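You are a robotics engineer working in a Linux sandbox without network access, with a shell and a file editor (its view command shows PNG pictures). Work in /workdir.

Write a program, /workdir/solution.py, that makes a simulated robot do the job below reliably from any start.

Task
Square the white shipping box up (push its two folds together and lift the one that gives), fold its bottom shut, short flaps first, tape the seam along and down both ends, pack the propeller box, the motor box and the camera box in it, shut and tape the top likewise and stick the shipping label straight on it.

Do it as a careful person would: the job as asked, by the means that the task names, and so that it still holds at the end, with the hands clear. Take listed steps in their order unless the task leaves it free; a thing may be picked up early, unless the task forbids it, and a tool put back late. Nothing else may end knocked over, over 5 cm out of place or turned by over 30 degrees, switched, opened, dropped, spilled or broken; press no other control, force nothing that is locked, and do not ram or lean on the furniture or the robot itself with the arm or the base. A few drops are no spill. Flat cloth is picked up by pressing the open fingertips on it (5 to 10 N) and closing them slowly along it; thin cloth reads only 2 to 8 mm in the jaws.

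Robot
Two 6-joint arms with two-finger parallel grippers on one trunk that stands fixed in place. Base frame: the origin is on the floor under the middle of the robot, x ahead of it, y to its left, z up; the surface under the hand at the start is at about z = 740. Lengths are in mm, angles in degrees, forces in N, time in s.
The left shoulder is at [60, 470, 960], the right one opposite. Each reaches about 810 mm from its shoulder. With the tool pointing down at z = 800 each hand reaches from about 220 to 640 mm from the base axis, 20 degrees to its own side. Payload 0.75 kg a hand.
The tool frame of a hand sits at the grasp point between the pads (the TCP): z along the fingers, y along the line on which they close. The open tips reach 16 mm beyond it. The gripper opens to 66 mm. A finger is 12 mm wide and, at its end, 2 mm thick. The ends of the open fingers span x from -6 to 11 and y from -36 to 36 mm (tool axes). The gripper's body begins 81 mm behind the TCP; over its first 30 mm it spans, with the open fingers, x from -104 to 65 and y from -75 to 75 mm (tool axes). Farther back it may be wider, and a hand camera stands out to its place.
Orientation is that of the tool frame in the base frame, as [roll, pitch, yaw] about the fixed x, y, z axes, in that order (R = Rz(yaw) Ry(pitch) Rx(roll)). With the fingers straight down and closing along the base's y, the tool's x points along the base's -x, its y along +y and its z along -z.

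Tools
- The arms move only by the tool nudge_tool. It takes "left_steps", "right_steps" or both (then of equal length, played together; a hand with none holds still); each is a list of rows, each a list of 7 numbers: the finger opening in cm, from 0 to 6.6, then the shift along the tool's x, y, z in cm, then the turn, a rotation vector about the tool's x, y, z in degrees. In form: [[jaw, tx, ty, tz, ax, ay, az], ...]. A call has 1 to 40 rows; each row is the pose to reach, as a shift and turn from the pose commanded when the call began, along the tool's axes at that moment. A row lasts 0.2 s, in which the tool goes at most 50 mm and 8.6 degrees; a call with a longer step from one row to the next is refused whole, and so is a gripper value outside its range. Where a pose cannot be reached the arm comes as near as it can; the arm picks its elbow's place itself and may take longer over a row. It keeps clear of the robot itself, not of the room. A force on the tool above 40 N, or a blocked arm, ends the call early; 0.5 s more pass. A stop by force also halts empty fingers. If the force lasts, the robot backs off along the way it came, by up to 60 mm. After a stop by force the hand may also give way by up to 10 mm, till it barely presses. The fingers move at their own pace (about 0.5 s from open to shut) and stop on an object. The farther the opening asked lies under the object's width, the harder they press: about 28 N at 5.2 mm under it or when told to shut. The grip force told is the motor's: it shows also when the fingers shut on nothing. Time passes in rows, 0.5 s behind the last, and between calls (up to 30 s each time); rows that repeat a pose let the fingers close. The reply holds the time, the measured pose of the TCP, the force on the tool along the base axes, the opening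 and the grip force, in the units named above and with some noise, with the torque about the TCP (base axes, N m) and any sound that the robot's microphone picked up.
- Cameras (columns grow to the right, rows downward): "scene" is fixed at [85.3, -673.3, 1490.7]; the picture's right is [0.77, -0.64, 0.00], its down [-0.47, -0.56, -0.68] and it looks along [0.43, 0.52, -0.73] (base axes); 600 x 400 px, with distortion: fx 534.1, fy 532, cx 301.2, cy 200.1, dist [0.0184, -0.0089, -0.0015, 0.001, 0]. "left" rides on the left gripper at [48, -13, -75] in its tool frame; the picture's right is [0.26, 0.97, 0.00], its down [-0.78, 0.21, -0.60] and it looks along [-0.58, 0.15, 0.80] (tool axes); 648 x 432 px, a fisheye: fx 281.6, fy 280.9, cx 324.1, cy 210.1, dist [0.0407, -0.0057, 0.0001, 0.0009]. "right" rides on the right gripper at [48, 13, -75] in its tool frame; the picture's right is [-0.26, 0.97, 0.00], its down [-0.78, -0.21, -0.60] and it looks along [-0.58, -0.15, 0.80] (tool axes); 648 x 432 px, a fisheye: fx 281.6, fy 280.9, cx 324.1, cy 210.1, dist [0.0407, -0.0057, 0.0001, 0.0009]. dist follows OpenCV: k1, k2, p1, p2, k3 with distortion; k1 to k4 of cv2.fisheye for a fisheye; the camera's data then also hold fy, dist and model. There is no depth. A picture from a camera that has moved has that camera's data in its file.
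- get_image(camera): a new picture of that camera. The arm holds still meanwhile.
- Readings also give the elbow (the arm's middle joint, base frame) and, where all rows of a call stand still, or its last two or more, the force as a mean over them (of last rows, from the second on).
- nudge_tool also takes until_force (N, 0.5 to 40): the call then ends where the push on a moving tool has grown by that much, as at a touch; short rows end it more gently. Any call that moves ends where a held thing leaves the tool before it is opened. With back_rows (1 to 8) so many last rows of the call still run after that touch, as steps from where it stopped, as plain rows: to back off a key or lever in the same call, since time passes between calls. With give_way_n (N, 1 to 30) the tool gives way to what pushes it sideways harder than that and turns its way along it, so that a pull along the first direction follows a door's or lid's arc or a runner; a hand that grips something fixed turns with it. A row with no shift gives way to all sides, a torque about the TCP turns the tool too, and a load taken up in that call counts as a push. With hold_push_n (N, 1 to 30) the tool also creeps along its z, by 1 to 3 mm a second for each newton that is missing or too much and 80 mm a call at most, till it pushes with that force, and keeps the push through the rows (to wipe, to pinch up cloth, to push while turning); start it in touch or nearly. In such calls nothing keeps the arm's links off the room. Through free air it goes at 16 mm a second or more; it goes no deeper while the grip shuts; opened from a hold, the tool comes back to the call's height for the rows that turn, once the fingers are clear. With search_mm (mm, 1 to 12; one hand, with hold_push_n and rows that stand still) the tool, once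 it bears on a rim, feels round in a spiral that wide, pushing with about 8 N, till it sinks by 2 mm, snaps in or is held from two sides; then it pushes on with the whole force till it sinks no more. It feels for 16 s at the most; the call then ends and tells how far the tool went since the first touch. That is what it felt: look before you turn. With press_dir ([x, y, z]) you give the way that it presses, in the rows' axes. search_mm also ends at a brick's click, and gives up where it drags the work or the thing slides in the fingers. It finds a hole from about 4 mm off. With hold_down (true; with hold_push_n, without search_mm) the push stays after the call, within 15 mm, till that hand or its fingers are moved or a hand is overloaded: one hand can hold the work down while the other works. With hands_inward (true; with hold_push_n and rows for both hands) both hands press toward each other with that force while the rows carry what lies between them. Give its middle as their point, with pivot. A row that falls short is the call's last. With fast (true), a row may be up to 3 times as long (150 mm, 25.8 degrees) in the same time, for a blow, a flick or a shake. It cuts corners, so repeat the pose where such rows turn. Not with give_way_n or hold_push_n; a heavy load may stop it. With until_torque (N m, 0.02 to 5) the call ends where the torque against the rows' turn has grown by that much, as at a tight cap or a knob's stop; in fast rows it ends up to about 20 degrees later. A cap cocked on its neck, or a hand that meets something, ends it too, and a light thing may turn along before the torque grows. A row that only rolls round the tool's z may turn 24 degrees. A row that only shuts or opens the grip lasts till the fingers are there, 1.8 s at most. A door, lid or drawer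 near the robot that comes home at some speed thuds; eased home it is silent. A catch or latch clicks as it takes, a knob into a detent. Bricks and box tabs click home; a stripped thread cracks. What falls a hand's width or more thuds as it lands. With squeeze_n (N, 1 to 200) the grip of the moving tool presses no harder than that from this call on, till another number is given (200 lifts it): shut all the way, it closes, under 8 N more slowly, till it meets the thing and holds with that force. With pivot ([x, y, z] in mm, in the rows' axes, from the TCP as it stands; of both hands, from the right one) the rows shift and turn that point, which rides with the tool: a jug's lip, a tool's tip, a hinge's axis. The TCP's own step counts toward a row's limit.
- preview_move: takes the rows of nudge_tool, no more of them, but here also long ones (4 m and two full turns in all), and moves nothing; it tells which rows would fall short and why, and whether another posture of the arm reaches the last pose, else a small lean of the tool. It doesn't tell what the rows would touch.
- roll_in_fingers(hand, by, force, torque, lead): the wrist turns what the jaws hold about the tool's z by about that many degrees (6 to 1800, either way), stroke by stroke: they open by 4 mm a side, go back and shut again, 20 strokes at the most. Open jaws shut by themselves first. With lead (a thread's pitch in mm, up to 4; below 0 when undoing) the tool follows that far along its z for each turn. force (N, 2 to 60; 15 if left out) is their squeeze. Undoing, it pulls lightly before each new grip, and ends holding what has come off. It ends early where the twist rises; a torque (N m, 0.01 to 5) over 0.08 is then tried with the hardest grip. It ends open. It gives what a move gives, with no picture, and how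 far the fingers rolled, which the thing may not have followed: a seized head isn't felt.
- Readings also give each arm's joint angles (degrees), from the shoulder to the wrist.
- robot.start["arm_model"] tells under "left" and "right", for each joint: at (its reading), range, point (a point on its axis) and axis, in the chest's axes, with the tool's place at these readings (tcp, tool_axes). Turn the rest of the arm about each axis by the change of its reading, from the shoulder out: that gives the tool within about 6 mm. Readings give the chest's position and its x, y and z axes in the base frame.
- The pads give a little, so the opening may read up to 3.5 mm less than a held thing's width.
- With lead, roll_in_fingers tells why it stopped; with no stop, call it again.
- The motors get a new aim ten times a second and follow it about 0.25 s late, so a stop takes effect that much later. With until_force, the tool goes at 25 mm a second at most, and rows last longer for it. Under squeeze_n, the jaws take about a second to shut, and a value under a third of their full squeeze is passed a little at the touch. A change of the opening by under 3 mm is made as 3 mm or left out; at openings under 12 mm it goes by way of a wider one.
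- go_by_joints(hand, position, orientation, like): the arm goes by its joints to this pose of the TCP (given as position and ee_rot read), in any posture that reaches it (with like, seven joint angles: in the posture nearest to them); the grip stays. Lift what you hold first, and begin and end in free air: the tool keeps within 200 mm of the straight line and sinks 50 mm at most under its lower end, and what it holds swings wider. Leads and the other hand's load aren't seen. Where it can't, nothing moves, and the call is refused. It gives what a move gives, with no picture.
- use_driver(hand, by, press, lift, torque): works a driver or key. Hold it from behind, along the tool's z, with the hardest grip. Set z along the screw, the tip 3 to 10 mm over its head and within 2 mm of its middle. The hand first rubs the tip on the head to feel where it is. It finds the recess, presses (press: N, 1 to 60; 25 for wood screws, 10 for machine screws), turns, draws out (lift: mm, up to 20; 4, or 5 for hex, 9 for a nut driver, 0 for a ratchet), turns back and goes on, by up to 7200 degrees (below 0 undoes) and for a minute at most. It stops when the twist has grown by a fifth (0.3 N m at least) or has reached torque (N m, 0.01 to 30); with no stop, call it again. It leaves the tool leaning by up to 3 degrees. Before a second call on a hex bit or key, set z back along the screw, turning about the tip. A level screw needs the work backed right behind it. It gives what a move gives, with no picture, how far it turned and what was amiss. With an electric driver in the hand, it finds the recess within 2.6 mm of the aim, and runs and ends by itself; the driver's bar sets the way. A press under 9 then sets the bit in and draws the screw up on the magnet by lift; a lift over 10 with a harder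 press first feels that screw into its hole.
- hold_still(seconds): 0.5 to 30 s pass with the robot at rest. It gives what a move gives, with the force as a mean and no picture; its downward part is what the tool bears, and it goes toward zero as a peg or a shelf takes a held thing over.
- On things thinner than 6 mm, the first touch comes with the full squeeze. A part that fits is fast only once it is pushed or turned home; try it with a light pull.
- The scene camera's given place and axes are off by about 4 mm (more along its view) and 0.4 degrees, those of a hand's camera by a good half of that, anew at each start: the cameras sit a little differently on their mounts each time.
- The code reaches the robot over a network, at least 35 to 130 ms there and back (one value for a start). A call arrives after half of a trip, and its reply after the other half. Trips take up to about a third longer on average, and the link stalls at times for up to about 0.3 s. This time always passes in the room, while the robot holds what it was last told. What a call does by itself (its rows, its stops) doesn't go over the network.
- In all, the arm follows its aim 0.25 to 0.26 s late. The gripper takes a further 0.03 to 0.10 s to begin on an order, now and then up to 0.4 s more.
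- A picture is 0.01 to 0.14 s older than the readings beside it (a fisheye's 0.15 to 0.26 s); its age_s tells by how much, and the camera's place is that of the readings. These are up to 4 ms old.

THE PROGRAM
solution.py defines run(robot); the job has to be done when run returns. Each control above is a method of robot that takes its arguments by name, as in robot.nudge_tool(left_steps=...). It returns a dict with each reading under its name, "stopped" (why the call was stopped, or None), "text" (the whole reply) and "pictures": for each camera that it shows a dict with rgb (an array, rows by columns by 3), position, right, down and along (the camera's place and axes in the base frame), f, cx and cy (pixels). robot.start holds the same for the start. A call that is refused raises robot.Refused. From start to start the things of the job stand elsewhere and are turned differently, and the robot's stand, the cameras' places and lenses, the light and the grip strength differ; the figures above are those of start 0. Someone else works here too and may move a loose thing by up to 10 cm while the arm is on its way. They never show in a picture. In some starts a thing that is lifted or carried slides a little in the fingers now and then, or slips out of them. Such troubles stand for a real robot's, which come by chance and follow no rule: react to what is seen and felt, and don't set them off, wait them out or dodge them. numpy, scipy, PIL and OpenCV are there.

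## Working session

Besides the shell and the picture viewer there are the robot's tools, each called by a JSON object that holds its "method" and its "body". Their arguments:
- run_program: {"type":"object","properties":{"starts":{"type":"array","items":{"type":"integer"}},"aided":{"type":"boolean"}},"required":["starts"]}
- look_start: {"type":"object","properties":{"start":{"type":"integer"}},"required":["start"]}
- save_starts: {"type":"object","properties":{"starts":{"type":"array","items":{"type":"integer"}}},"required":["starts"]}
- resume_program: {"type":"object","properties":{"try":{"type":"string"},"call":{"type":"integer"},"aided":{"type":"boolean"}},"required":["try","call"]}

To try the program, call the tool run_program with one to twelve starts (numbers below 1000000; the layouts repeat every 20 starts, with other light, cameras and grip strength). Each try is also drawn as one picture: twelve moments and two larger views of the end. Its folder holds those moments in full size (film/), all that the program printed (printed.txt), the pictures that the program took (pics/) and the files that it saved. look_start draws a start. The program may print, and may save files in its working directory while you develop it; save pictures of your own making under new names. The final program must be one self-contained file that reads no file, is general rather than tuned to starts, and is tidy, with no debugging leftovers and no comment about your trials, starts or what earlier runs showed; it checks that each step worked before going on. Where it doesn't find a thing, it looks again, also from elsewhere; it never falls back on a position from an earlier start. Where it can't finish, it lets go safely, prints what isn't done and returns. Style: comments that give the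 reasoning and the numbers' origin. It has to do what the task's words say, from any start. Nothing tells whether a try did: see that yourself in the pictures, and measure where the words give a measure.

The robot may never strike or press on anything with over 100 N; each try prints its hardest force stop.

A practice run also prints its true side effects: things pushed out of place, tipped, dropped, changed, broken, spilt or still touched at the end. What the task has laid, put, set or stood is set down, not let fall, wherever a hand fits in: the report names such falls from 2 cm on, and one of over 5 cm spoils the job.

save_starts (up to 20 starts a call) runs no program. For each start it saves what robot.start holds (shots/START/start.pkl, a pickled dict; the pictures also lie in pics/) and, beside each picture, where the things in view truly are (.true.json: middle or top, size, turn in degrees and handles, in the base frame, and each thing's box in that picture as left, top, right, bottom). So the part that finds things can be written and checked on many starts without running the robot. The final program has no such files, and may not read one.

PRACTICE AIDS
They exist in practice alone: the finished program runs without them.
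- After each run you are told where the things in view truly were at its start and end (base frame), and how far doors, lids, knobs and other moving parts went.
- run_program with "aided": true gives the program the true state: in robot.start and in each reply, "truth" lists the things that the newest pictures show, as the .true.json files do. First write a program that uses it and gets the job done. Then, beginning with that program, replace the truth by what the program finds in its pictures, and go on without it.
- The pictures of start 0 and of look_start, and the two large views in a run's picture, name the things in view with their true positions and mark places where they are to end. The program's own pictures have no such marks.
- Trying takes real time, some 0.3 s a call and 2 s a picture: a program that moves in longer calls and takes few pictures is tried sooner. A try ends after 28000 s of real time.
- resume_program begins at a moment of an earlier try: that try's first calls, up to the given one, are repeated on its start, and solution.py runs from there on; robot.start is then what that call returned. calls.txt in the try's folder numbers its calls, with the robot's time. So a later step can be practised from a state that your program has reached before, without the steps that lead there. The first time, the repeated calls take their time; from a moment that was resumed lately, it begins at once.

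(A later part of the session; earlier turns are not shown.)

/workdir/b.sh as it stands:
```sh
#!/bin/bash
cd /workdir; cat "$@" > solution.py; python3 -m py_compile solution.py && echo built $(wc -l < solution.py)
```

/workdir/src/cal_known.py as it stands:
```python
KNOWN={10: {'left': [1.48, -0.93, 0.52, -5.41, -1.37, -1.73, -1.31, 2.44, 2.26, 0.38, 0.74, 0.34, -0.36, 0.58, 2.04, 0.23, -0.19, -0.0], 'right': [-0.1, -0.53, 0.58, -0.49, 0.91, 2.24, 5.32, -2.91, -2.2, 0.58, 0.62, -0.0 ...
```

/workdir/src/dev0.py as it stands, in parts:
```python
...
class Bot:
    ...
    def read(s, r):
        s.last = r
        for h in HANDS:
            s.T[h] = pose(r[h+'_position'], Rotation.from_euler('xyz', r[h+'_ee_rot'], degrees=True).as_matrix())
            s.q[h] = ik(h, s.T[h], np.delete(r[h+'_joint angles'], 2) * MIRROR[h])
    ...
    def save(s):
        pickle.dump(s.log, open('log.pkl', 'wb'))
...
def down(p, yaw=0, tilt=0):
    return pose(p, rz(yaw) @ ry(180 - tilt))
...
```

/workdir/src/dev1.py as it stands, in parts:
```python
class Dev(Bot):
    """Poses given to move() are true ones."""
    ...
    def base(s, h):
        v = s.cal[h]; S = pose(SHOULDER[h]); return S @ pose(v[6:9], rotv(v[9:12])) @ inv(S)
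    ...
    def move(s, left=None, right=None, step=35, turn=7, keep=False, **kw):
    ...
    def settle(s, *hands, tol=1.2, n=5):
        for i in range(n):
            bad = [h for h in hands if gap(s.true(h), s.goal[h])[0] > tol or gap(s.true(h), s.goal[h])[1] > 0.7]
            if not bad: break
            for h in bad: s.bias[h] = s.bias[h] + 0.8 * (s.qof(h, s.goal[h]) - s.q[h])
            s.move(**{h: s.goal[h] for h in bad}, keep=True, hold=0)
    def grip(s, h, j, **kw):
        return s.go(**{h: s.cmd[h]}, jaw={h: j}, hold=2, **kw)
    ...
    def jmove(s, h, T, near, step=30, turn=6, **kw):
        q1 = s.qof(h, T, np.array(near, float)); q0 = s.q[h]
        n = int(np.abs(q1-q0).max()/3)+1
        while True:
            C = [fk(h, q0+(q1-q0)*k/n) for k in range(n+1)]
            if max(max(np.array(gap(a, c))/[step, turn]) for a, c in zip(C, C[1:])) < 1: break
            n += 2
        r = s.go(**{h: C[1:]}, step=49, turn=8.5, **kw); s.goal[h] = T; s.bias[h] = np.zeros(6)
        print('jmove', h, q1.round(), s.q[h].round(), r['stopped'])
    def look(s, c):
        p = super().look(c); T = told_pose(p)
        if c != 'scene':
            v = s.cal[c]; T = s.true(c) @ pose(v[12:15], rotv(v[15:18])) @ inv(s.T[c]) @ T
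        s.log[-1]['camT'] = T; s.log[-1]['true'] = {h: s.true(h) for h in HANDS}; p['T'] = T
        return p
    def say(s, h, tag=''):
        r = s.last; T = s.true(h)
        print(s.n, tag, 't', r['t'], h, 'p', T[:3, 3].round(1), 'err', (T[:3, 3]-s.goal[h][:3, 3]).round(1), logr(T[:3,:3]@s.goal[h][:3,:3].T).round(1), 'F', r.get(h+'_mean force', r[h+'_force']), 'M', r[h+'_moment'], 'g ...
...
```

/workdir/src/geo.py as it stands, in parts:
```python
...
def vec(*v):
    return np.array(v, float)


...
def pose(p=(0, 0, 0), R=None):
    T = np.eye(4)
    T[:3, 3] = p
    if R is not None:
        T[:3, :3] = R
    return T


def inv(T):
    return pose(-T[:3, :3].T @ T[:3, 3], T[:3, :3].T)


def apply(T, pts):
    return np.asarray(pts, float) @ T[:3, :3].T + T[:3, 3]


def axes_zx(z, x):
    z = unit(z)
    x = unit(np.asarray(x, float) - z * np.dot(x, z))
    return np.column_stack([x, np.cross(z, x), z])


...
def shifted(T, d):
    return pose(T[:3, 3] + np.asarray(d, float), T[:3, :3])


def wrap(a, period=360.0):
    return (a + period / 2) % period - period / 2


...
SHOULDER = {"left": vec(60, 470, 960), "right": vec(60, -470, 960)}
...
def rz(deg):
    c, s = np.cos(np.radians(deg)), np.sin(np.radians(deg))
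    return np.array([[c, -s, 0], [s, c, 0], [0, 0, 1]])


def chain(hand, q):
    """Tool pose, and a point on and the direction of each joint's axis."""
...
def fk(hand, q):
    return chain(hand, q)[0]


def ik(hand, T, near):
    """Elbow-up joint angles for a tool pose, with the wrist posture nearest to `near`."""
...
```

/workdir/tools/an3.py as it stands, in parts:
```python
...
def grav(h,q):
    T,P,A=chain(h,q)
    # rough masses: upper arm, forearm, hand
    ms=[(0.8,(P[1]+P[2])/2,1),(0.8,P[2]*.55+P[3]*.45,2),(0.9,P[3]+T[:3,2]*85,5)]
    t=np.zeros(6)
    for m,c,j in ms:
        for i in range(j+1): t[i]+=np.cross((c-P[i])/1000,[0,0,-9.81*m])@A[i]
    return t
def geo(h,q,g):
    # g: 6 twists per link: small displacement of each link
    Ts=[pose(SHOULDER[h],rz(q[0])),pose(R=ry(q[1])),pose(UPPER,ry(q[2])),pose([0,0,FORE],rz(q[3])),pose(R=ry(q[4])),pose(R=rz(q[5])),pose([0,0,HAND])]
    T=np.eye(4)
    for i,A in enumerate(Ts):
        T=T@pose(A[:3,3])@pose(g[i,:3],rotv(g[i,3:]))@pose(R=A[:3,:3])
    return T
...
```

View /workdir/v/a.png

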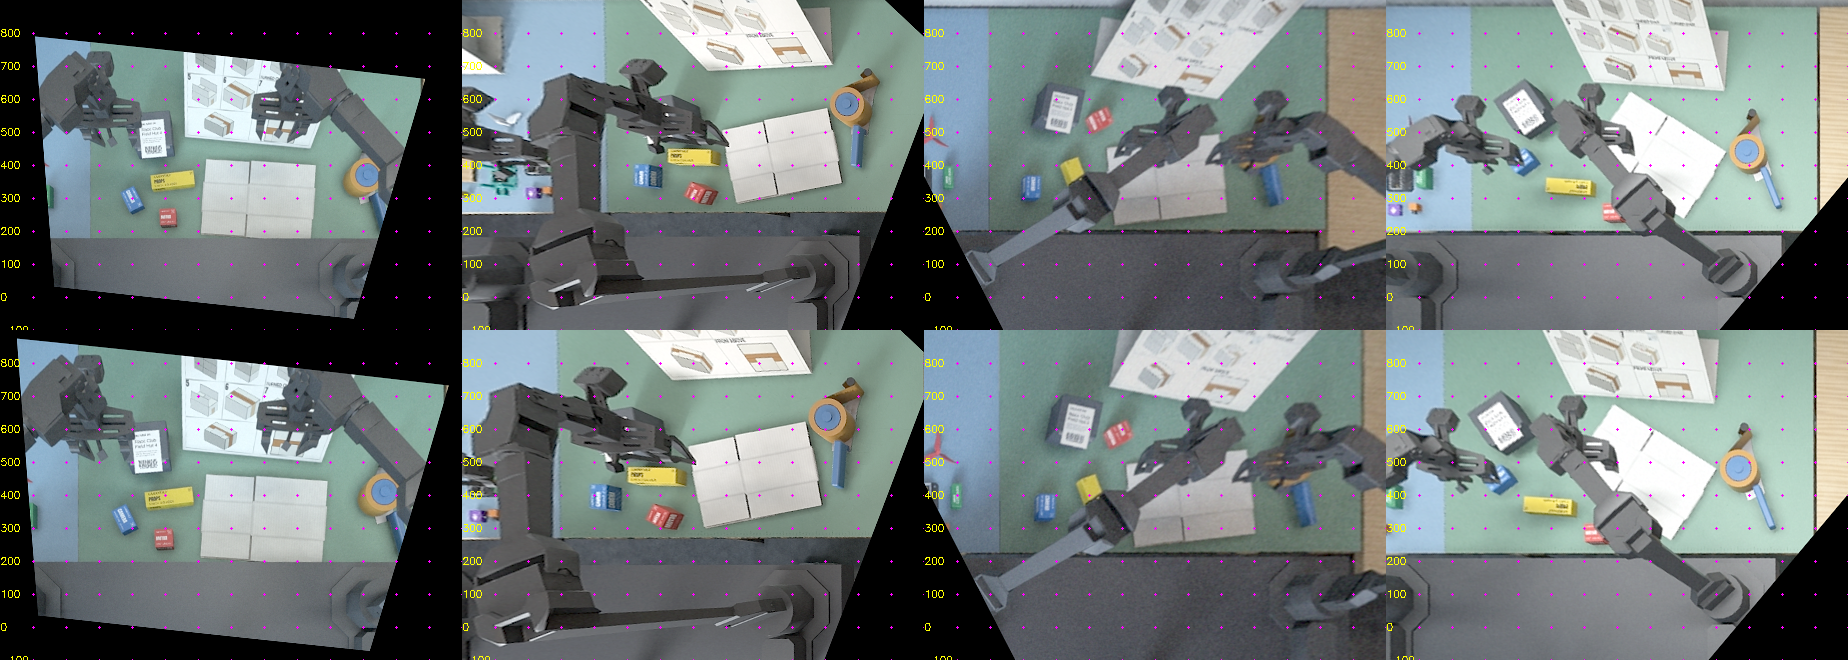

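```bash
cd /workdir
cat >> src/dev1.py <<'EOF'
def hand_balls(g=66):
    B = [(0, y, -89, 25) for y in range(-60, 61, 30)] + [(-13, 0, -122, 35), (55, 13, -82, 18), (55, -13, -82, 18), (-95, -25, -118, 32), (-95, 25, -118, 32), (-5, 0, -165, 38), (0, 0, -205, 38)]
    for s in (1, -1): B += [(3, s*(g/2+2), 11, 5), (2, s*(g/2+6), -2, 10), (1, s*(g/2+11), -22, 17), (0, s*(g/2+15), -45, 25)]
    return np.array(B, float)
def balls(h, q, g=66, extra=None):
    T, P, A = chain(h, q); B = hand_balls(g)
    if extra is not None: B = np.vstack([B, extra])
    t = np.linspace(0, 1, 7)[:, None]
    arm = np.vstack([P[1]+t*(P[2]-P[1]), P[2]+t*(P[3]-P[2])])
    return np.vstack([np.column_stack([apply(T, B[:, :3]), B[:, 3]]), np.column_stack([arm, np.full(len(arm), 32)])]), len(B)
EOF
cat > src/e5.py <<'EOF'
GR = pose([-176, 34.5, -9], axes_zx(-Z, X))   # tool in roller frame
GUNB = np.array([[75,-25,-9,62],[150,10,-9,40],[176,34,-9,32],[-50,0,-9,22],[-95,0,-9,22]],float)
def free(h, q, extra):
    B, n = balls(h, q, 50, extra); H = B[:n]; up = B[n:n+6]
    if (H[:,2]-H[:,3]).min() < 860 or ((H[:,0]+H[:,3]>600)&(H[:,2]-H[:,3]<1030)).any() or (H[:,0]+H[:,3]).max()>760 or (B[n+3:,2]).min()<900: return False
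    if (np.linalg.norm(H[:,None,:3]-up[None,:,:3],axis=2)-H[:,None,3]).min() < 70: return False
    if (np.linalg.norm(H[:,:2]-SHOULDER[h][:2],axis=1)-H[:,3]).min()<100: return False
    K = np.vstack([H[:5],H[6:10],H[12:]])
    if (np.linalg.norm(K[:,None,:3]-B[None,n+7:n+13,:3],axis=2)-K[:,None,3]).min() < 38: return False
    sg = 1 if h=='left' else -1
    return (sg*H[:,1]-H[:,3]).min() > -170
def tour(b, h, name, extra, N, rng, sign=1):
    k = 0; sg = 1 if h=='right' else -1
    while k < N:
        q = vec(sg*rng.uniform(-20,75), rng.uniform(-35,55), rng.uniform(30,150), rng.uniform(-120,120), sign*rng.uniform(20,105), rng.uniform(-160,160))
        q0 = b.q[h]
        if not all(free(h, q0+(q-q0)*t, extra) for t in np.linspace(0.1,1,10)) or abs(q-q0).max()>130 or fk(h,q)[2,2]>0.3: continue
        k += 1
        b.jmove(h, b.base(h) @ fk(h, q+b.cal[h][:6]), q, hold=2); b.look('scene'); b.log[-1]['held'] = (h, name)
def pick(b, h, x):
    yaw = wrap(x['yaw'], 180 if x['name']!='motor box' else 90)
    P = down(np.array(x['centre'])+[0,0,4], yaw)
    b.move(**{h: [shifted(P,[0,0,150]), shifted(P,[0,0,50])]}); b.settle(h); b.move(**{h: P}, step=10, keep=True); b.settle(h); b.grip(h, 0); b.say(h)
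    b.move(**{h: shifted(P,[0,0,200])}, step=15)
def run(robot):
    b = Dev(robot, KNOWN[10]); rng = np.random.default_rng(0)
    tr = {x['name']: x for x in robot.start['truth']}
    b.move(right=down([350,-500,950]))
    pick(b, 'left', tr['camera box']); b.move(left=down([330,300,1000]))
    tour(b, 'left', 'camera box', None, 50, rng)
    b.jmove('left', down([330,450,1000]), [0,0,100,0,80,0])
    pick(b, 'right', tr['motor box']); b.move(right=down([330,-300,1000]))
    tour(b, 'right', 'motor box', None, 50, rng)
    b.jmove('right', down([330,-300,1000]), [0,0,100,0,80,0])
    b.move(right=down([300,-50,764]),step=20); b.grip('right',6.6); b.move(right=[down([300,-50,900]), down([350,-500,950])])
    G0 = pose([419,-566,769], rz(10)) @ pose([137,-54,0]); P = G0 @ GR
    b.jmove('right', shifted(P,[0,0,120]), [-20,0,100,0,80,145])
    b.move(right=shifted(P,[0,0,50]), jaw={'right':4.0}); b.settle('right')
    b.move(right=P, step=10); b.settle('right'); b.grip('right', 0); b.look('right')
    b.move(right=shifted(P,[0,0,220]), step=8, hold=3)
    tour(b, 'right', 'blue tape gun', GUNB, 40, rng); b.look('right')
    b.save()
EOF
sed -i "s/        print('jmove', h, q1.round(), s.q\[h\].round(), r\['stopped'\])/        if np.abs(q1-s.q[h]).max()>4: print('jmove', s.n, h, q1.round(), s.q[h].round(), r['stopped'])/" src/dev1.py
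./b.sh src/geo.py src/dev0.py src/cal_known.py src/dev1.py src/e5.py
```

```text
built 369
```

{"method": "run_program", "body": {"starts": [10], "aided": true}}

```text
start 10: the program ran to its end; ended at 1089 s after 342 calls; force stops 3, the hardest at 40 N; side effects: parcel gun is still touched; parcel camera is still touched; picture: runs/009_start10/film.png
truly, at the start (base frame, mm): white shipping box middle [383.0, -180.0, 742.0], turned -90.0 degrees; propeller box middle [393.0, 55.0, 755.0], turned -88.0 degrees; white shipping box inside top [338.0, -180.0, 818.0], turned -90.0 degrees; motor box middle [300.0, 5.0, 760.0], turned -86.0 degrees; camera box middle [284.0, 125.0, 757.0], turned -41.0 degrees; shipping label middle [515.0, 85.0, 815.0], turned -90.0 degrees; white shipping box back wall middle [383.0, -330.0, 751.0], turned to 178.0 degrees (shut 90.0, open 0.0); white shipping box back bottom flap middle [294.0, -330.0, 751.0], turned to 0.0 degrees (shut 90.0, open 0.0); white shipping box back top flap middle [472.0, -330.0, 751.0], turned to 0.0 degrees (shut 90.0, open 0.0); white shipping box left wall middle [383.0, -145.0, 748.0], turned to 2.0 degrees (shut 90.0, open 0.0); white shipping box front bottom flap middle [294.0, -180.0, 742.0], turned to 0.0 degrees (shut 90.0, open 0.0); white shipping box front top flap middle [472.0, -180.0, 742.0], turned to 0.0 degrees (shut 90.0, open 0.0); white shipping box left bottom flap middle [298.0, -145.0, 748.0], turned to 0.0 degrees (shut 90.0, open 0.0); white shipping box left top flap middle [468.0, -145.0, 748.0], turned to 0.0 degrees (shut 90.0, open 0.0); blue tape gun middle [419.0, -566.0, 769.0], turned 10.0 degrees; label feeder middle [541.0,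 85.0, 777.0], turned -90.0 degrees
truly, at the end (base frame, mm): white shipping box middle [387.0, -163.0, 742.0], turned -90.0 degrees; propeller box middle [393.0, 55.0, 755.0], turned -88.0 degrees; white shipping box inside top [343.0, -163.0, 818.0], turned -90.0 degrees; motor box middle [314.0, -45.0, 765.0], turned -88.0 degrees; camera box middle [328.0, 452.0, 977.0], turned 0.0 degrees; shipping label middle [515.0, 85.0, 815.0], turned -90.0 degrees; blue tape gun middle [396.0, -636.0, 1241.0], turned -137.0 degrees; green clip-in battery middle [380.0, 447.0, 754.0], turned -90.0 degrees; nose camera middle [281.0, 480.0, 750.0], turned -90.0 degrees; top plate middle [383.0, 540.0, 747.0], turned -90.0 degrees; purple flight controller middle [280.0, 550.0, 745.0], turned -90.0 degrees; red trainer propeller middle [531.0, 500.0, 750.0], turned 0.0 degrees; speed controller deck middle [325.0, 660.0, 752.0], turned -90.0 degrees; gold thumb nut middle [275.0, 781.0, 747.0], turned -90.0 degrees
truly, parts that move: white shipping box back wall turns from 90 (shut) to 0 (open) degrees: 178 at the start, 178 to 178 on the way, 178 at the end; white shipping box back bottom flap turns from 90 (shut) to 0 (open) degrees: 0 at the start, 0 to 0 on the way, 0 at the end; white shipping box back top flap turns from 90 (shut) to 0 (open) degrees: 0 at the start, 0 to 0 on the way, 0 at the end; white shipping box left wall turns from 90 (shut) to 0 (open) degrees: 2 at the start, 2 to 2 on the way, 2 at the end; white shipping box front bottom flap turns from 90 (shut) to 0 (open) degrees: 0 at the start, 0 to 0.1 on the way, 0 at the end; white shipping box front top flap turns from 90 (shut) to 0 (open) degrees: 0 at the start, 0 to 0 on the way, -0 at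 the end; white shipping box left bottom flap turns from 90 (shut) to 0 (open) degrees: 0 at the start, 0 to 0.3 on the way, 0.3 at the end; white shipping box left top flap turns from 90 (shut) to 0 (open) degrees: 0 at the start, 0 to 0 on the way, 0 at the end
10  t 12.9 left p [285.  124.3 760.3] err [ 1.  -0.7 -0.7] [-0.1 -0.1  0.1] F [-1.65, 2.12, 3.33] M [0.28, 0.18, 0.05] gap 46.8 32.0
130  t 397.0 right p [299.5   5.1 763.4] err [-0.5  0.1 -0.6] [-0.   0.1 -0.2] F [1.32, 3.32, 4.76] M [-0.06, 0.25, -0.02] gap 50.0 31.8
call 301 STOP stopped in row 8 (right hand): the force on the tool passed its limit at 40 N (the readings are from after the []
jmove 301 right [ 17.  -9. 132.  77.  72. -38.] [26. 36. 59. 98. 32. 71.] stopped in row 8 (right hand): the force on the tool passed its limit at 40 N (the readings are from after the stop); the commanded pose is now the measured one
call 303 STOP stopped in row 6 (right hand): the force on the tool passed its limit at 40 N (the readings are from after the []
jmove 303 right [ 55. -21.  78. -19.  34. -31.] [29. 36. 60. 84. 32. 61.] stopped in row 6 (right hand): the force on the tool passed its limit at 40 N (the readings are from after the stop); the commanded pose is now the measured one
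call 305 STOP stopped in row 4 (right hand): the force on the tool passed its limit at 40 N (the readings are from after the []
jmove 305 right [ 36. -11.  88. 100.  86.  86.] [30. 36. 64. 86. 38. 63.] stopped in row 4 (right hand): the force on the tool passed its limit at 40 N (the readings are from after the stop); the commanded pose is now the measured one
jmove 330 right [  4. -17.  83.  53.  23.  68.] [  2. -18.  85.  58.  23.  65.] None
jmove 336 right [ 62. -19. 135. -30.  26. 121.] [ 62. -17. 134. -34.  27. 125.] None
```

```bash
cd /workdir && cat > tools/an8.py <<'EOF'
exec(open('/workdir/tools/an3.py').read().split("def fitmodel")[0])
L=pickle.load(open('runs/009_start10/log.pkl','rb'))
D={}
for e in L:
    if 'held' in e:
        h,n=e['held'];x=[x for x in e['truth'] if x['name']==n]
        if x:
            m=[l for l in L if l['n']==e['n']-1][0];e['dir']=np.sign(ik(h,m['cmd'][h],e['q'][h])-e['q'][h]);e['err']=ik(h,m['cmd'][h],e['q'][h])-e['q'][h]
            e['x']=x[0];e['g']=grav(h,e['q'][h]);D.setdefault((h,n),[]).append(e)
def loadtau(h,q,c,m):
    T,P,A=chain(h,q);return np.array([np.cross((apply(T,c)-P[i])/1000,[0,0,-9.81*m])@A[i] for i in range(6)])
def run(h,n,E,terms):
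    def res(v):
        r=[]
        for e in E:
            q=e['q'][h];t=e['g']+(loadtau(h,q,[55,-15,-9],0.45) if 'gun' in n else 0);dq=v[:6].copy();g=np.zeros((7,6))
            if 'sag' in terms: dq+=v[6:12]*t
            if 'play' in terms: dq+=v[12:18]*np.tanh(t/0.1)
            if 'dir' in terms: dq+=v[18:24]*e['dir']
            if 'gain' in terms: dq+=v[24:30]*q/100
            if 'bt' in terms: g[0,:3]=v[36:39]
            if 'br' in terms: g[0,3:5]=v[39:41]
            if 'len' in terms: g[2,:3]=v[42:45];g[3,:3]=v[45:48]
            T=geo(h,q+dq,g);x=e['x']
            rr=list(apply(T,v[30:33]+([41,-18,-9] if 'gun' in n else [0,0,4]))-x['centre'])
            if 'gun' in n: rr+=list(apply(T,v[33:36]+[-52,0,-9])-x['handles'][0])
            r.append(rr)
        return np.array(r)
    s=least_squares(lambda v:np.r_[res(v).ravel(),v*0.1],np.zeros(48),max_nfev=8);v=s.x
    print(h,n,len(E),terms,'rms',res(v).std(0));print('    off',v[:6],*[f'{k} {v[a:b]}' for k,a,b in(('sag',6,12),('play',12,18),('dir',18,24),('gain',24,30),('bt',36,39),('br',39,41),('len',42,48)) if k in terms],'obj',v[30:36])
for (h,n),E in D.items():
    for terms in([],['bt'],['bt','br'],['bt','sag'],['bt','play'],['bt','dir'],['bt','gain'],['bt','len'],['bt','br','sag','play']): run(h,n,E,terms)
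EOF
time python3 tools/an8.py
```

```text
left camera box 50 [] rms [3.01 2.72 2.45]
    off [ 1.81 -1.07  1.27 -5.37 -1.41  0.  ] obj [1.89 0.14 8.52 0.   0.   0.  ]
left camera box 50 ['bt'] rms [2.51 2.3  2.43]
    off [ 1.66 -0.51  0.55 -5.38 -1.62  0.01] bt [-3.33  3.69 -0.27] obj [ 1.64  0.06  9.28  0.    0.   -0.  ]
left camera box 50 ['bt', 'br'] rms [2.51 2.32 2.31]
    off [ 1.65 -0.5   0.62 -5.3  -1.65  0.02] bt [-3.35  3.09 -0.37] br [-0.17 -0.  ] obj [ 1.63  0.05  9.35 -0.   -0.    0.  ]
left camera box 50 ['bt', 'sag'] rms [2.49 2.33 2.38]
    off [ 1.65 -0.22  0.4  -5.38 -1.58 -0.  ] sag [ 0.   -0.03  0.01 -0.19 -0.07 -0.  ] bt [-3.59  3.88 -0.36] obj [ 1.68  0.19  9.05 -0.    0.   -0.  ]
left camera box 50 ['bt', 'play'] rms [2.51 2.29 2.44]
    off [ 1.66 -0.25  0.28 -5.37 -1.64  0.  ] play [-0.   -0.25  0.28  0.03  0.08 -0.  ] bt [-3.38  3.66  0.04] obj [ 1.64  0.08  9.37 -0.    0.    0.  ]
left camera box 50 ['bt', 'dir'] rms [2.42 2.29 2.38]
    off [ 1.6  -0.6   0.67 -5.51 -1.66  0.  ] dir [-0.09  0.04  0.01  0.22  0.   -0.67] bt [-2.89  3.45 -0.54] obj [1.55 0.11 9.14 0.   0.   0.  ]
left camera box 50 ['bt', 'gain'] rms [2.49 2.36 2.26]
    off [ 1.67 -0.55  1.02 -5.39 -1.69 -0.  ] gain [ 0.   -0.51 -0.38  0.09 -0.14 10.2 ] bt [-3.76  3.87 -0.1 ] obj [1.68 0.33 9.39 0.   0.   0.  ]
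left camera box 50 ['bt', 'len'] rms [2.34 2.34 2.43]
    off [ 1.8  -0.4   0.48 -5.32 -1.68  0.02] bt [-2.77  4.49  0.45] len [-0.34 -1.08 -0.88 -0.52 -1.07 -0.5 ] obj [ 1.67  0.1   9.33  0.    0.   -0.  ]
left camera box 50 ['bt', 'br', 'sag', 'play'] rms [2.48 2.31 2.27]
    off [ 1.64 -0.15  0.2  -5.27 -1.63 -0.  ] sag [-0.   -0.03  0.03 -0.7  -0.53  0.  ] play [ 0.   -0.15  0.2   0.26  0.24  0.  ] bt [-3.82  3.22 -0.34] br [-0.16  0.07] obj [ 1.64  0.16  9.2   0.   -0.   -0.  ]
right motor box 50 [] rms [3.5  5.74 4.41]
    off [ 0.03  0.39 -0.18 -0.53  0.63 -0.01] obj [-0.3   0.25  9.16  0.    0.    0.  ]
right motor box 50 ['bt'] rms [3.54 5.33 4.3 ]
    off [ 0.15 -0.32  0.54 -0.62  0.73  0.  ] bt [ 4.96  1.03 -0.66] obj [-0.02  0.17  8.83  0.    0.   -0.  ]
right motor box 50 ['bt', 'br'] rms [3.51 5.35 4.27]
    off [ 0.14 -0.3   0.55 -0.53  0.74  0.  ] bt [ 5.33  0.55 -0.75] br [-0.1 -0.1] obj [ 0.05  0.18  8.91  0.   -0.    0.  ]
right motor box 50 ['bt', 'sag'] rms [3.52 5.35 4.19]
    off [ 0.16 -0.49  0.79 -0.72  0.86 -0.01] sag [ 0.    0.03 -0.06 -1.16 -0.93 -0.  ] bt [ 5.47  1.43 -2.52] obj [ 0.03  0.08  7.98  0.   -0.    0.  ]
right motor box 50 ['bt', 'play'] rms [3.48 5.36 4.23]
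    off [ 0.15 -0.16  0.29 -0.67  0.78 -0.  ] play [ 0.   -0.16  0.29 -0.47 -0.27 -0.  ] bt [ 5.18  1.3  -1.84] obj [ 0.17  0.05  8.19  0.   -0.    0.  ]
right motor box 50 ['bt', 'dir'] rms [3.53 5.34 4.24]
    off [ 0.14 -0.32  0.54 -0.55  0.71  0.  ] dir [ 0.02 -0.02 -0.1   0.03  0.02 -0.92] bt [ 4.81  0.92 -0.68] obj [-0.06  0.09  8.88  0.   -0.    0.  ]
right motor box 50 ['bt', 'gain'] rms [3.53 5.21 4.1 ]
    off [ 0.09 -1.18  2.67 -0.63 -0.1   0.02] gain [ 0.18  0.17 -1.34  0.31  0.14 -2.99] bt [ 6.19  1.61 -1.1 ] obj [-0.08 -0.14  9.82 -0.    0.   -0.  ]
right motor box 50 ['bt', 'len'] rms [3.51 5.14 3.99]
    off [ 0.    0.08  0.14 -0.64 -0.26 -0.02] bt [ 5.96  0.79 -0.26] len [ 0.1   0.78  0.59  0.14  0.79 -7.18] obj [-0.21 -0.02 10.54 -0.    0.    0.  ]
right motor box 50 ['bt', 'br', 'sag', 'play'] rms [3.47 5.37 4.14]
    off [ 0.14 -0.25  0.57 -0.66  0.84 -0.02] sag [-0.    0.04 -0.11 -0.46 -0.79  0.  ] play [ 0.   -0.25  0.57 -0.42 -0.04  0.  ] bt [ 6.41  1.39 -2.57] br [-0.   -0.23] obj [ 0.19  0.04  7.96  0.    0.   -0.  ]
right blue tape gun 40 [] rms [5.03 6.11 3.7  7.14 7.03 5.69]
    off [-0.09  0.31 -0.15 -0.31  0.57  0.89] obj [-4.73  0.99 19.68  1.16 -1.82 -9.87]
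right blue tape gun 40 ['bt'] rms [5.01 5.44 3.81 7.07 6.99 5.34]
    off [ 0.14 -0.26  0.63 -0.59  0.74  1.01] bt [5.38 0.84 0.82] obj [ -4.4    1.67  18.71   1.49  -1.35 -10.95]
right blue tape gun 40 ['bt', 'br'] rms [5.   5.43 3.79 7.07 7.   5.34]
    off [ 0.13 -0.3   0.62 -0.56  0.74  1.02] bt [5.29 0.6  0.89] br [-0.07  0.04] obj [ -4.42   1.67  18.8    1.47  -1.34 -10.86]
right blue tape gun 40 ['bt', 'sag'] rms [4.96 5.4  3.86 7.14 7.01 5.24]
    off [ 0.17 -0.5   0.15 -0.58  0.63  1.04] sag [ 0.    0.02  0.1   0.09  0.08 -0.61] bt [5.55 0.58 0.64] obj [ -4.26   1.64  19.11   1.58  -1.33 -10.4 ]
right blue tape gun 40 ['bt', 'play'] rms [4.98 5.47 3.82 7.08 6.97 5.33]
    off [ 0.15 -0.13  0.32 -0.59  0.72  1.02] play [ 0.   -0.13  0.32  0.03  0.07 -0.  ] bt [5.37 0.81 1.  ] obj [ -4.38   1.61  18.76   1.5   -1.4  -10.87]
right blue tape gun 40 ['bt', 'dir'] rms [5.11 5.44 3.8  6.96 6.99 5.35]
    off [ 0.15 -0.27  0.64 -0.65  0.76  1.05] dir [ 0.01 -0.05  0.02  0.05  0.08  0.11] bt [5.58 0.89 0.67] obj [ -4.31   1.79  18.55   1.58  -1.23 -11.11]
right blue tape gun 40 ['bt', 'gain'] rms [4.94 5.4  3.79 7.1  7.05 5.31]
    off [ 0.16 -0.44  1.02 -0.62  0.5   1.06] gain [ 0.07  0.04 -0.23  0.16  0.21 -0.14] bt [5.96 0.92 0.46] obj [ -4.38   1.6   18.73   1.49  -1.44 -10.88]
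right blue tape gun 40 ['bt', 'len'] rms [5.   5.38 3.82 7.07 7.04 5.32]
    off [ 0.15 -0.19  0.59 -0.61  0.62  1.03] bt [5.59 0.82 0.39] len [-0.09  0.03  0.32 -0.41  0.01 -0.85] obj [ -4.39   1.63  18.91   1.48  -1.37 -10.67]
right blue tape gun 40 ['bt', 'br', 'sag', 'play'] rms [4.94 5.41 3.85 7.16 7.   5.24]
    off [ 0.16 -0.24  0.04 -0.55  0.66  1.05] sag [-0.    0.01  0.1   0.02 -0.   -2.54] play [ 0.   -0.24  0.04  0.09  0.07  0.33] bt [5.44 0.46 0.69] br [-0.05  0.03] obj [ -4.27   1.61  19.14   1.57  -1.36 -10.37]
real	3m6.376s
user	2m42.968s
sys	0m0.684s
```

```bash
cd /workdir && cat > tools/an9.py <<'EOF'
exec(open('/workdir/tools/an8.py').read().split("def run(")[0])
C={'left':([1.66,-0.51,0.55,-5.38,-1.62,0],[-3.33,3.69,-0.27]),'right':([0.15,-0.3,0.6,-0.6,0.73,1.0],[5.2,0.9,0])}
for (h,n),E in D.items():
    print(h,n)
    o=[]
    for e in E:
        T=shifted(fk(h,e['q'][h]+C[h][0]),C[h][1]);o.append(apply(inv(T),e['x']['centre']))
    o=np.array(o).round().astype(int)
    for k in range(3): print(' '.join('%3d'%v for v in o[:,k]))
EOF
python3 tools/an9.py
```

```text
left camera box
  1   0   3   2   3   1   2  -1  -1   1  -1  -1   1   3   2   1   4   2   2   4   2   2   2   2  -3   1   0  -3  -1   3   3   3   3   2   3   4   3   3   3   5   4   4   3   4   2   0   0   0   0  -1
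 -1   2  -1   1  -2   1   1   0  -1  -1  -1   1  -1  -1  -1  -1   1   1   0   1   0  -1  -1  -1   0   1   0   1  -1   2  -1  -1   0   1   0   0   0   0   0   0   1   2  -1   0   1  -1   1   1   2   0
  7   8   8   6   8   6   6   9   9   9  11  10  12  12  10  12  13  12  15  15  14  14  13  14  15  14  13  14  15  17  15  15  15  15  15  13  14  17  14  15  13  16  17  16  20  18  19  17  21  20
right motor box
 -1  -1   0  -2   0   1   0   1   0   1  -2  -2  -2  -2  -2  -2   0   0   0  -2  -2  -1  -2  -2  -1  -2  -2  -1  -2  -2  -1   4   4   3   0   0   1   0   0   0   1   2   3   3   3   3   3   2   2   3
  0   0   0   1   0   0   0   1   1   0   0   0   1   0   1   1   0   0  -1  -1   0   0  -1  -1   1   0   0   0   0  -1   0   1   1   0   0   0   1   0   0   0   0   0   0   0   0   1   1   1   1   0
  1   1   0   2   6   6   6   6   7   6   6  10  10  10  10  11   8   6   7  11  11  11  11  12  10  11  10  10  11  11  11  13  11  15  18  18  18  17  17  18  19  23  23  22  23  22  28  30  30  29
right blue tape gun
 37  39  38  39  38  37  37  38  38  38  38  36  36  35  36  36  37  35  37  35  36  36  35  36  36  36  36  36  36  36  36  37  36  36  36  37  36  36  36  36
-15 -16 -17 -16 -15 -16 -16 -16 -17 -16 -17 -15 -17 -18 -17 -16 -16 -16 -16 -17 -16 -17 -16 -17 -16 -16 -16 -17 -18 -16 -16 -16 -16 -17 -16 -16 -16 -16 -16 -17
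 -3  -4  -4  -4  -4  -4  -4  -3  -1   0   6   8   7   7  10   9   9  10  12  12  13  13  12  13  16  17  18  18  18  18  18  17  17  17  18  17  16  18  18  17
```

```bash
cd /workdir && ls . src tools && cat src/geo.py
```

```text
.:
__pycache__
b.sh
pics
runs
shots
solution.py
src
start0
tools
v

src:
cal_known.py
dev0.py
dev1.py
e1.py
e2.py
e3.py
e4.py
e5.py
geo.py

tools:
an1.py
an2.py
an3.py
an4.py
an5.py
an6.py
an7.py
an8.py
an9.py
common.py
last.sh
mont.py
pr.sh
tab.py
import time
import cv2
import numpy as np
from scipy.optimize import least_squares
from scipy.spatial.transform import Rotation

X, Y, Z = np.eye(3)
HANDS = ("left", "right")
TABLE = 740.0


def vec(*v):
    return np.array(v, float)


def unit(v):
    v = np.asarray(v, float)
    return v / np.linalg.norm(v)


def rot(axis, deg):
    return cv2.Rodrigues(unit(axis) * np.radians(deg))[0]


def rotv(v):
    """Rotation matrix of a rotation vector in degrees."""
    return cv2.Rodrigues(np.radians(np.asarray(v, float)))[0]


def logr(R):
    return Rotation.from_matrix(R).as_rotvec(degrees=True)


def pose(p=(0, 0, 0), R=None):
    T = np.eye(4)
    T[:3, 3] = p
    if R is not None:
        T[:3, :3] = R
    return T


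def inv(T):
    return pose(-T[:3, :3].T @ T[:3, 3], T[:3, :3].T)


def apply(T, pts):
    return np.asarray(pts, float) @ T[:3, :3].T + T[:3, 3]


def axes_zx(z, x):
    z = unit(z)
    x = unit(np.asarray(x, float) - z * np.dot(x, z))
    return np.column_stack([x, np.cross(z, x), z])


def blend(A, B, s):
    return pose(A[:3, 3] + s * (B[:3, 3] - A[:3, 3]),
                A[:3, :3] @ rotv(s * logr(A[:3, :3].T @ B[:3, :3])))


def gap(A, B):
    """Distance (mm) and angle (degrees) between two poses."""
    return (np.linalg.norm(A[:3, 3] - B[:3, 3]),
            np.linalg.norm(logr(A[:3, :3].T @ B[:3, :3])))


def shifted(T, d):
    return pose(T[:3, 3] + np.asarray(d, float), T[:3, :3])


def wrap(a, period=360.0):
    return (a + period / 2) % period - period / 2


# Link lengths as they follow from robot.start["arm_model"]; the left arm is the right one's mirror.
SHOULDER = {"left": vec(60, 470, 960), "right": vec(60, -470, 960)}
MIRROR = {"left": vec(-1, 1, 1, -1, 1, -1), "right": np.ones(6)}
UPPER, FORE, HAND = vec(59.55, 0, 300), 300.0, 199.7
Q_MIN, Q_MAX = vec(-175, -104, 2, -175, -105, -175), vec(175, 70, 178, 175, 126, 175)


def ry(deg):
    c, s = np.cos(np.radians(deg)), np.sin(np.radians(deg))
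    return np.array([[c, 0, s], [0, 1, 0], [-s, 0, c]])


def rz(deg):
    c, s = np.cos(np.radians(deg)), np.sin(np.radians(deg))
    return np.array([[c, -s, 0], [s, c, 0], [0, 0, 1]])


def chain(hand, q):
    """Tool pose, and a point on and the direction of each joint's axis."""
    R1 = rz(q[0])
    R2 = R1 @ ry(q[1])
    R3 = R2 @ ry(q[2])
    R4 = R3 @ rz(q[3])
    R6 = R4 @ ry(q[4]) @ rz(q[5])
    s = SHOULDER[hand]
    e = s + R2 @ UPPER
    w = e + R3[:, 2] * FORE
    return (pose(w + R6[:, 2] * HAND, R6), np.array([s, s, e, w, w, w]),
            np.array([Z, R1[:, 1], R1[:, 1], R3[:, 2], R4[:, 1], R6[:, 2]]))


def fk(hand, q):
    return chain(hand, q)[0]


def ik(hand, T, near):
    """Elbow-up joint angles for a tool pose, with the wrist posture nearest to `near`."""
    w = T[:3, 3] - T[:3, 2] * HAND - SHOULDER[hand]
    q1 = np.degrees(np.arctan2(w[1], w[0]))
    d, a = np.linalg.norm(w), np.linalg.norm(UPPER)
    bend = np.arccos(np.clip((d * d - a * a - FORE ** 2) / (2 * a * FORE), -1, 1))
    lean = np.arctan2(np.hypot(w[0], w[1]), w[2]) - np.arctan2(FORE * np.sin(bend), a + FORE * np.cos(bend))
    off = np.arctan2(UPPER[0], UPPER[2])
    q2, q3 = np.degrees(lean - off), np.degrees(bend + off)
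    W = (rz(q1) @ ry(q2 + q3)).T @ T[:3, :3]
    best = None
    for sign in (1, -1):
        q4 = np.degrees(np.arctan2(sign * W[1, 2], sign * W[0, 2]))
        q5 = sign * np.degrees(np.arccos(np.clip(W[2, 2], -1, 1)))
        V = (rz(q4) @ ry(q5)).T @ W
        q = vec(q1, q2, q3, q4, q5, np.degrees(np.arctan2(V[1, 0], V[0, 0])))
        q[[3, 5]] = near[[3, 5]] + wrap(q[[3, 5]] - near[[3, 5]])
        if best is None or np.abs(q - near).sum() < np.abs(best - near).sum():
            best = q
    return best


def project(cam, pose_cam, pts):
    """Pixels of base-frame points; NaN for those that the lens does not show."""
    p = apply(inv(pose_cam), np.atleast_2d(pts))
    k = cam["dist"]
    if cam["model"] == "fisheye":
        r = np.maximum(np.hypot(p[:, 0], p[:, 1]), 1e-9)
        t = np.arctan2(r, p[:, 2])
        t2 = t * t
        s = t * (1 + t2 * (k[0] + t2 * (k[1] + t2 * (k[2] + t2 * k[3])))) / r
        x, y = p[:, 0] * s, p[:, 1] * s
    else:
        z = np.maximum(p[:, 2], 1.0)
        a, b = np.clip(p[:, 0] / z, -1.5, 1.5), np.clip(p[:, 1] / z, -1.5, 1.5)
        r2 = a * a + b * b
        s = 1 + r2 * (k[0] + r2 * (k[1] + r2 * k[4]))
        x = a * s + 2 * k[2] * a * b + k[3] * (r2 + 2 * a * a)
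        y = b * s + k[2] * (r2 + 2 * b * b) + 2 * k[3] * a * b
    return np.column_stack([cam["f"] * x + cam["cx"], cam["fy"] * y + cam["cy"]])


def rays(cam, pose_cam, px):
    px = np.asarray(px, float).reshape(-1, 1, 2)
    K = np.array([[cam["f"], 0, cam["cx"]], [0, cam["fy"], cam["cy"]], [0, 0, 1]])
    undistort = cv2.fisheye.undistortPoints if cam["model"] == "fisheye" else cv2.undistortPoints
    n = undistort(px, K, np.asarray(cam["dist"], float)).reshape(-1, 2)
    d = np.column_stack([n, np.ones(len(n))])
    return d / np.linalg.norm(d, axis=1, keepdims=True) @ pose_cam[:3, :3].T


def told_pose(cam):
    R = np.column_stack([cam["right"], cam["down"], cam["along"]])
    u, _, vt = np.linalg.svd(R)
    return pose(cam["position"], u @ vt)
```

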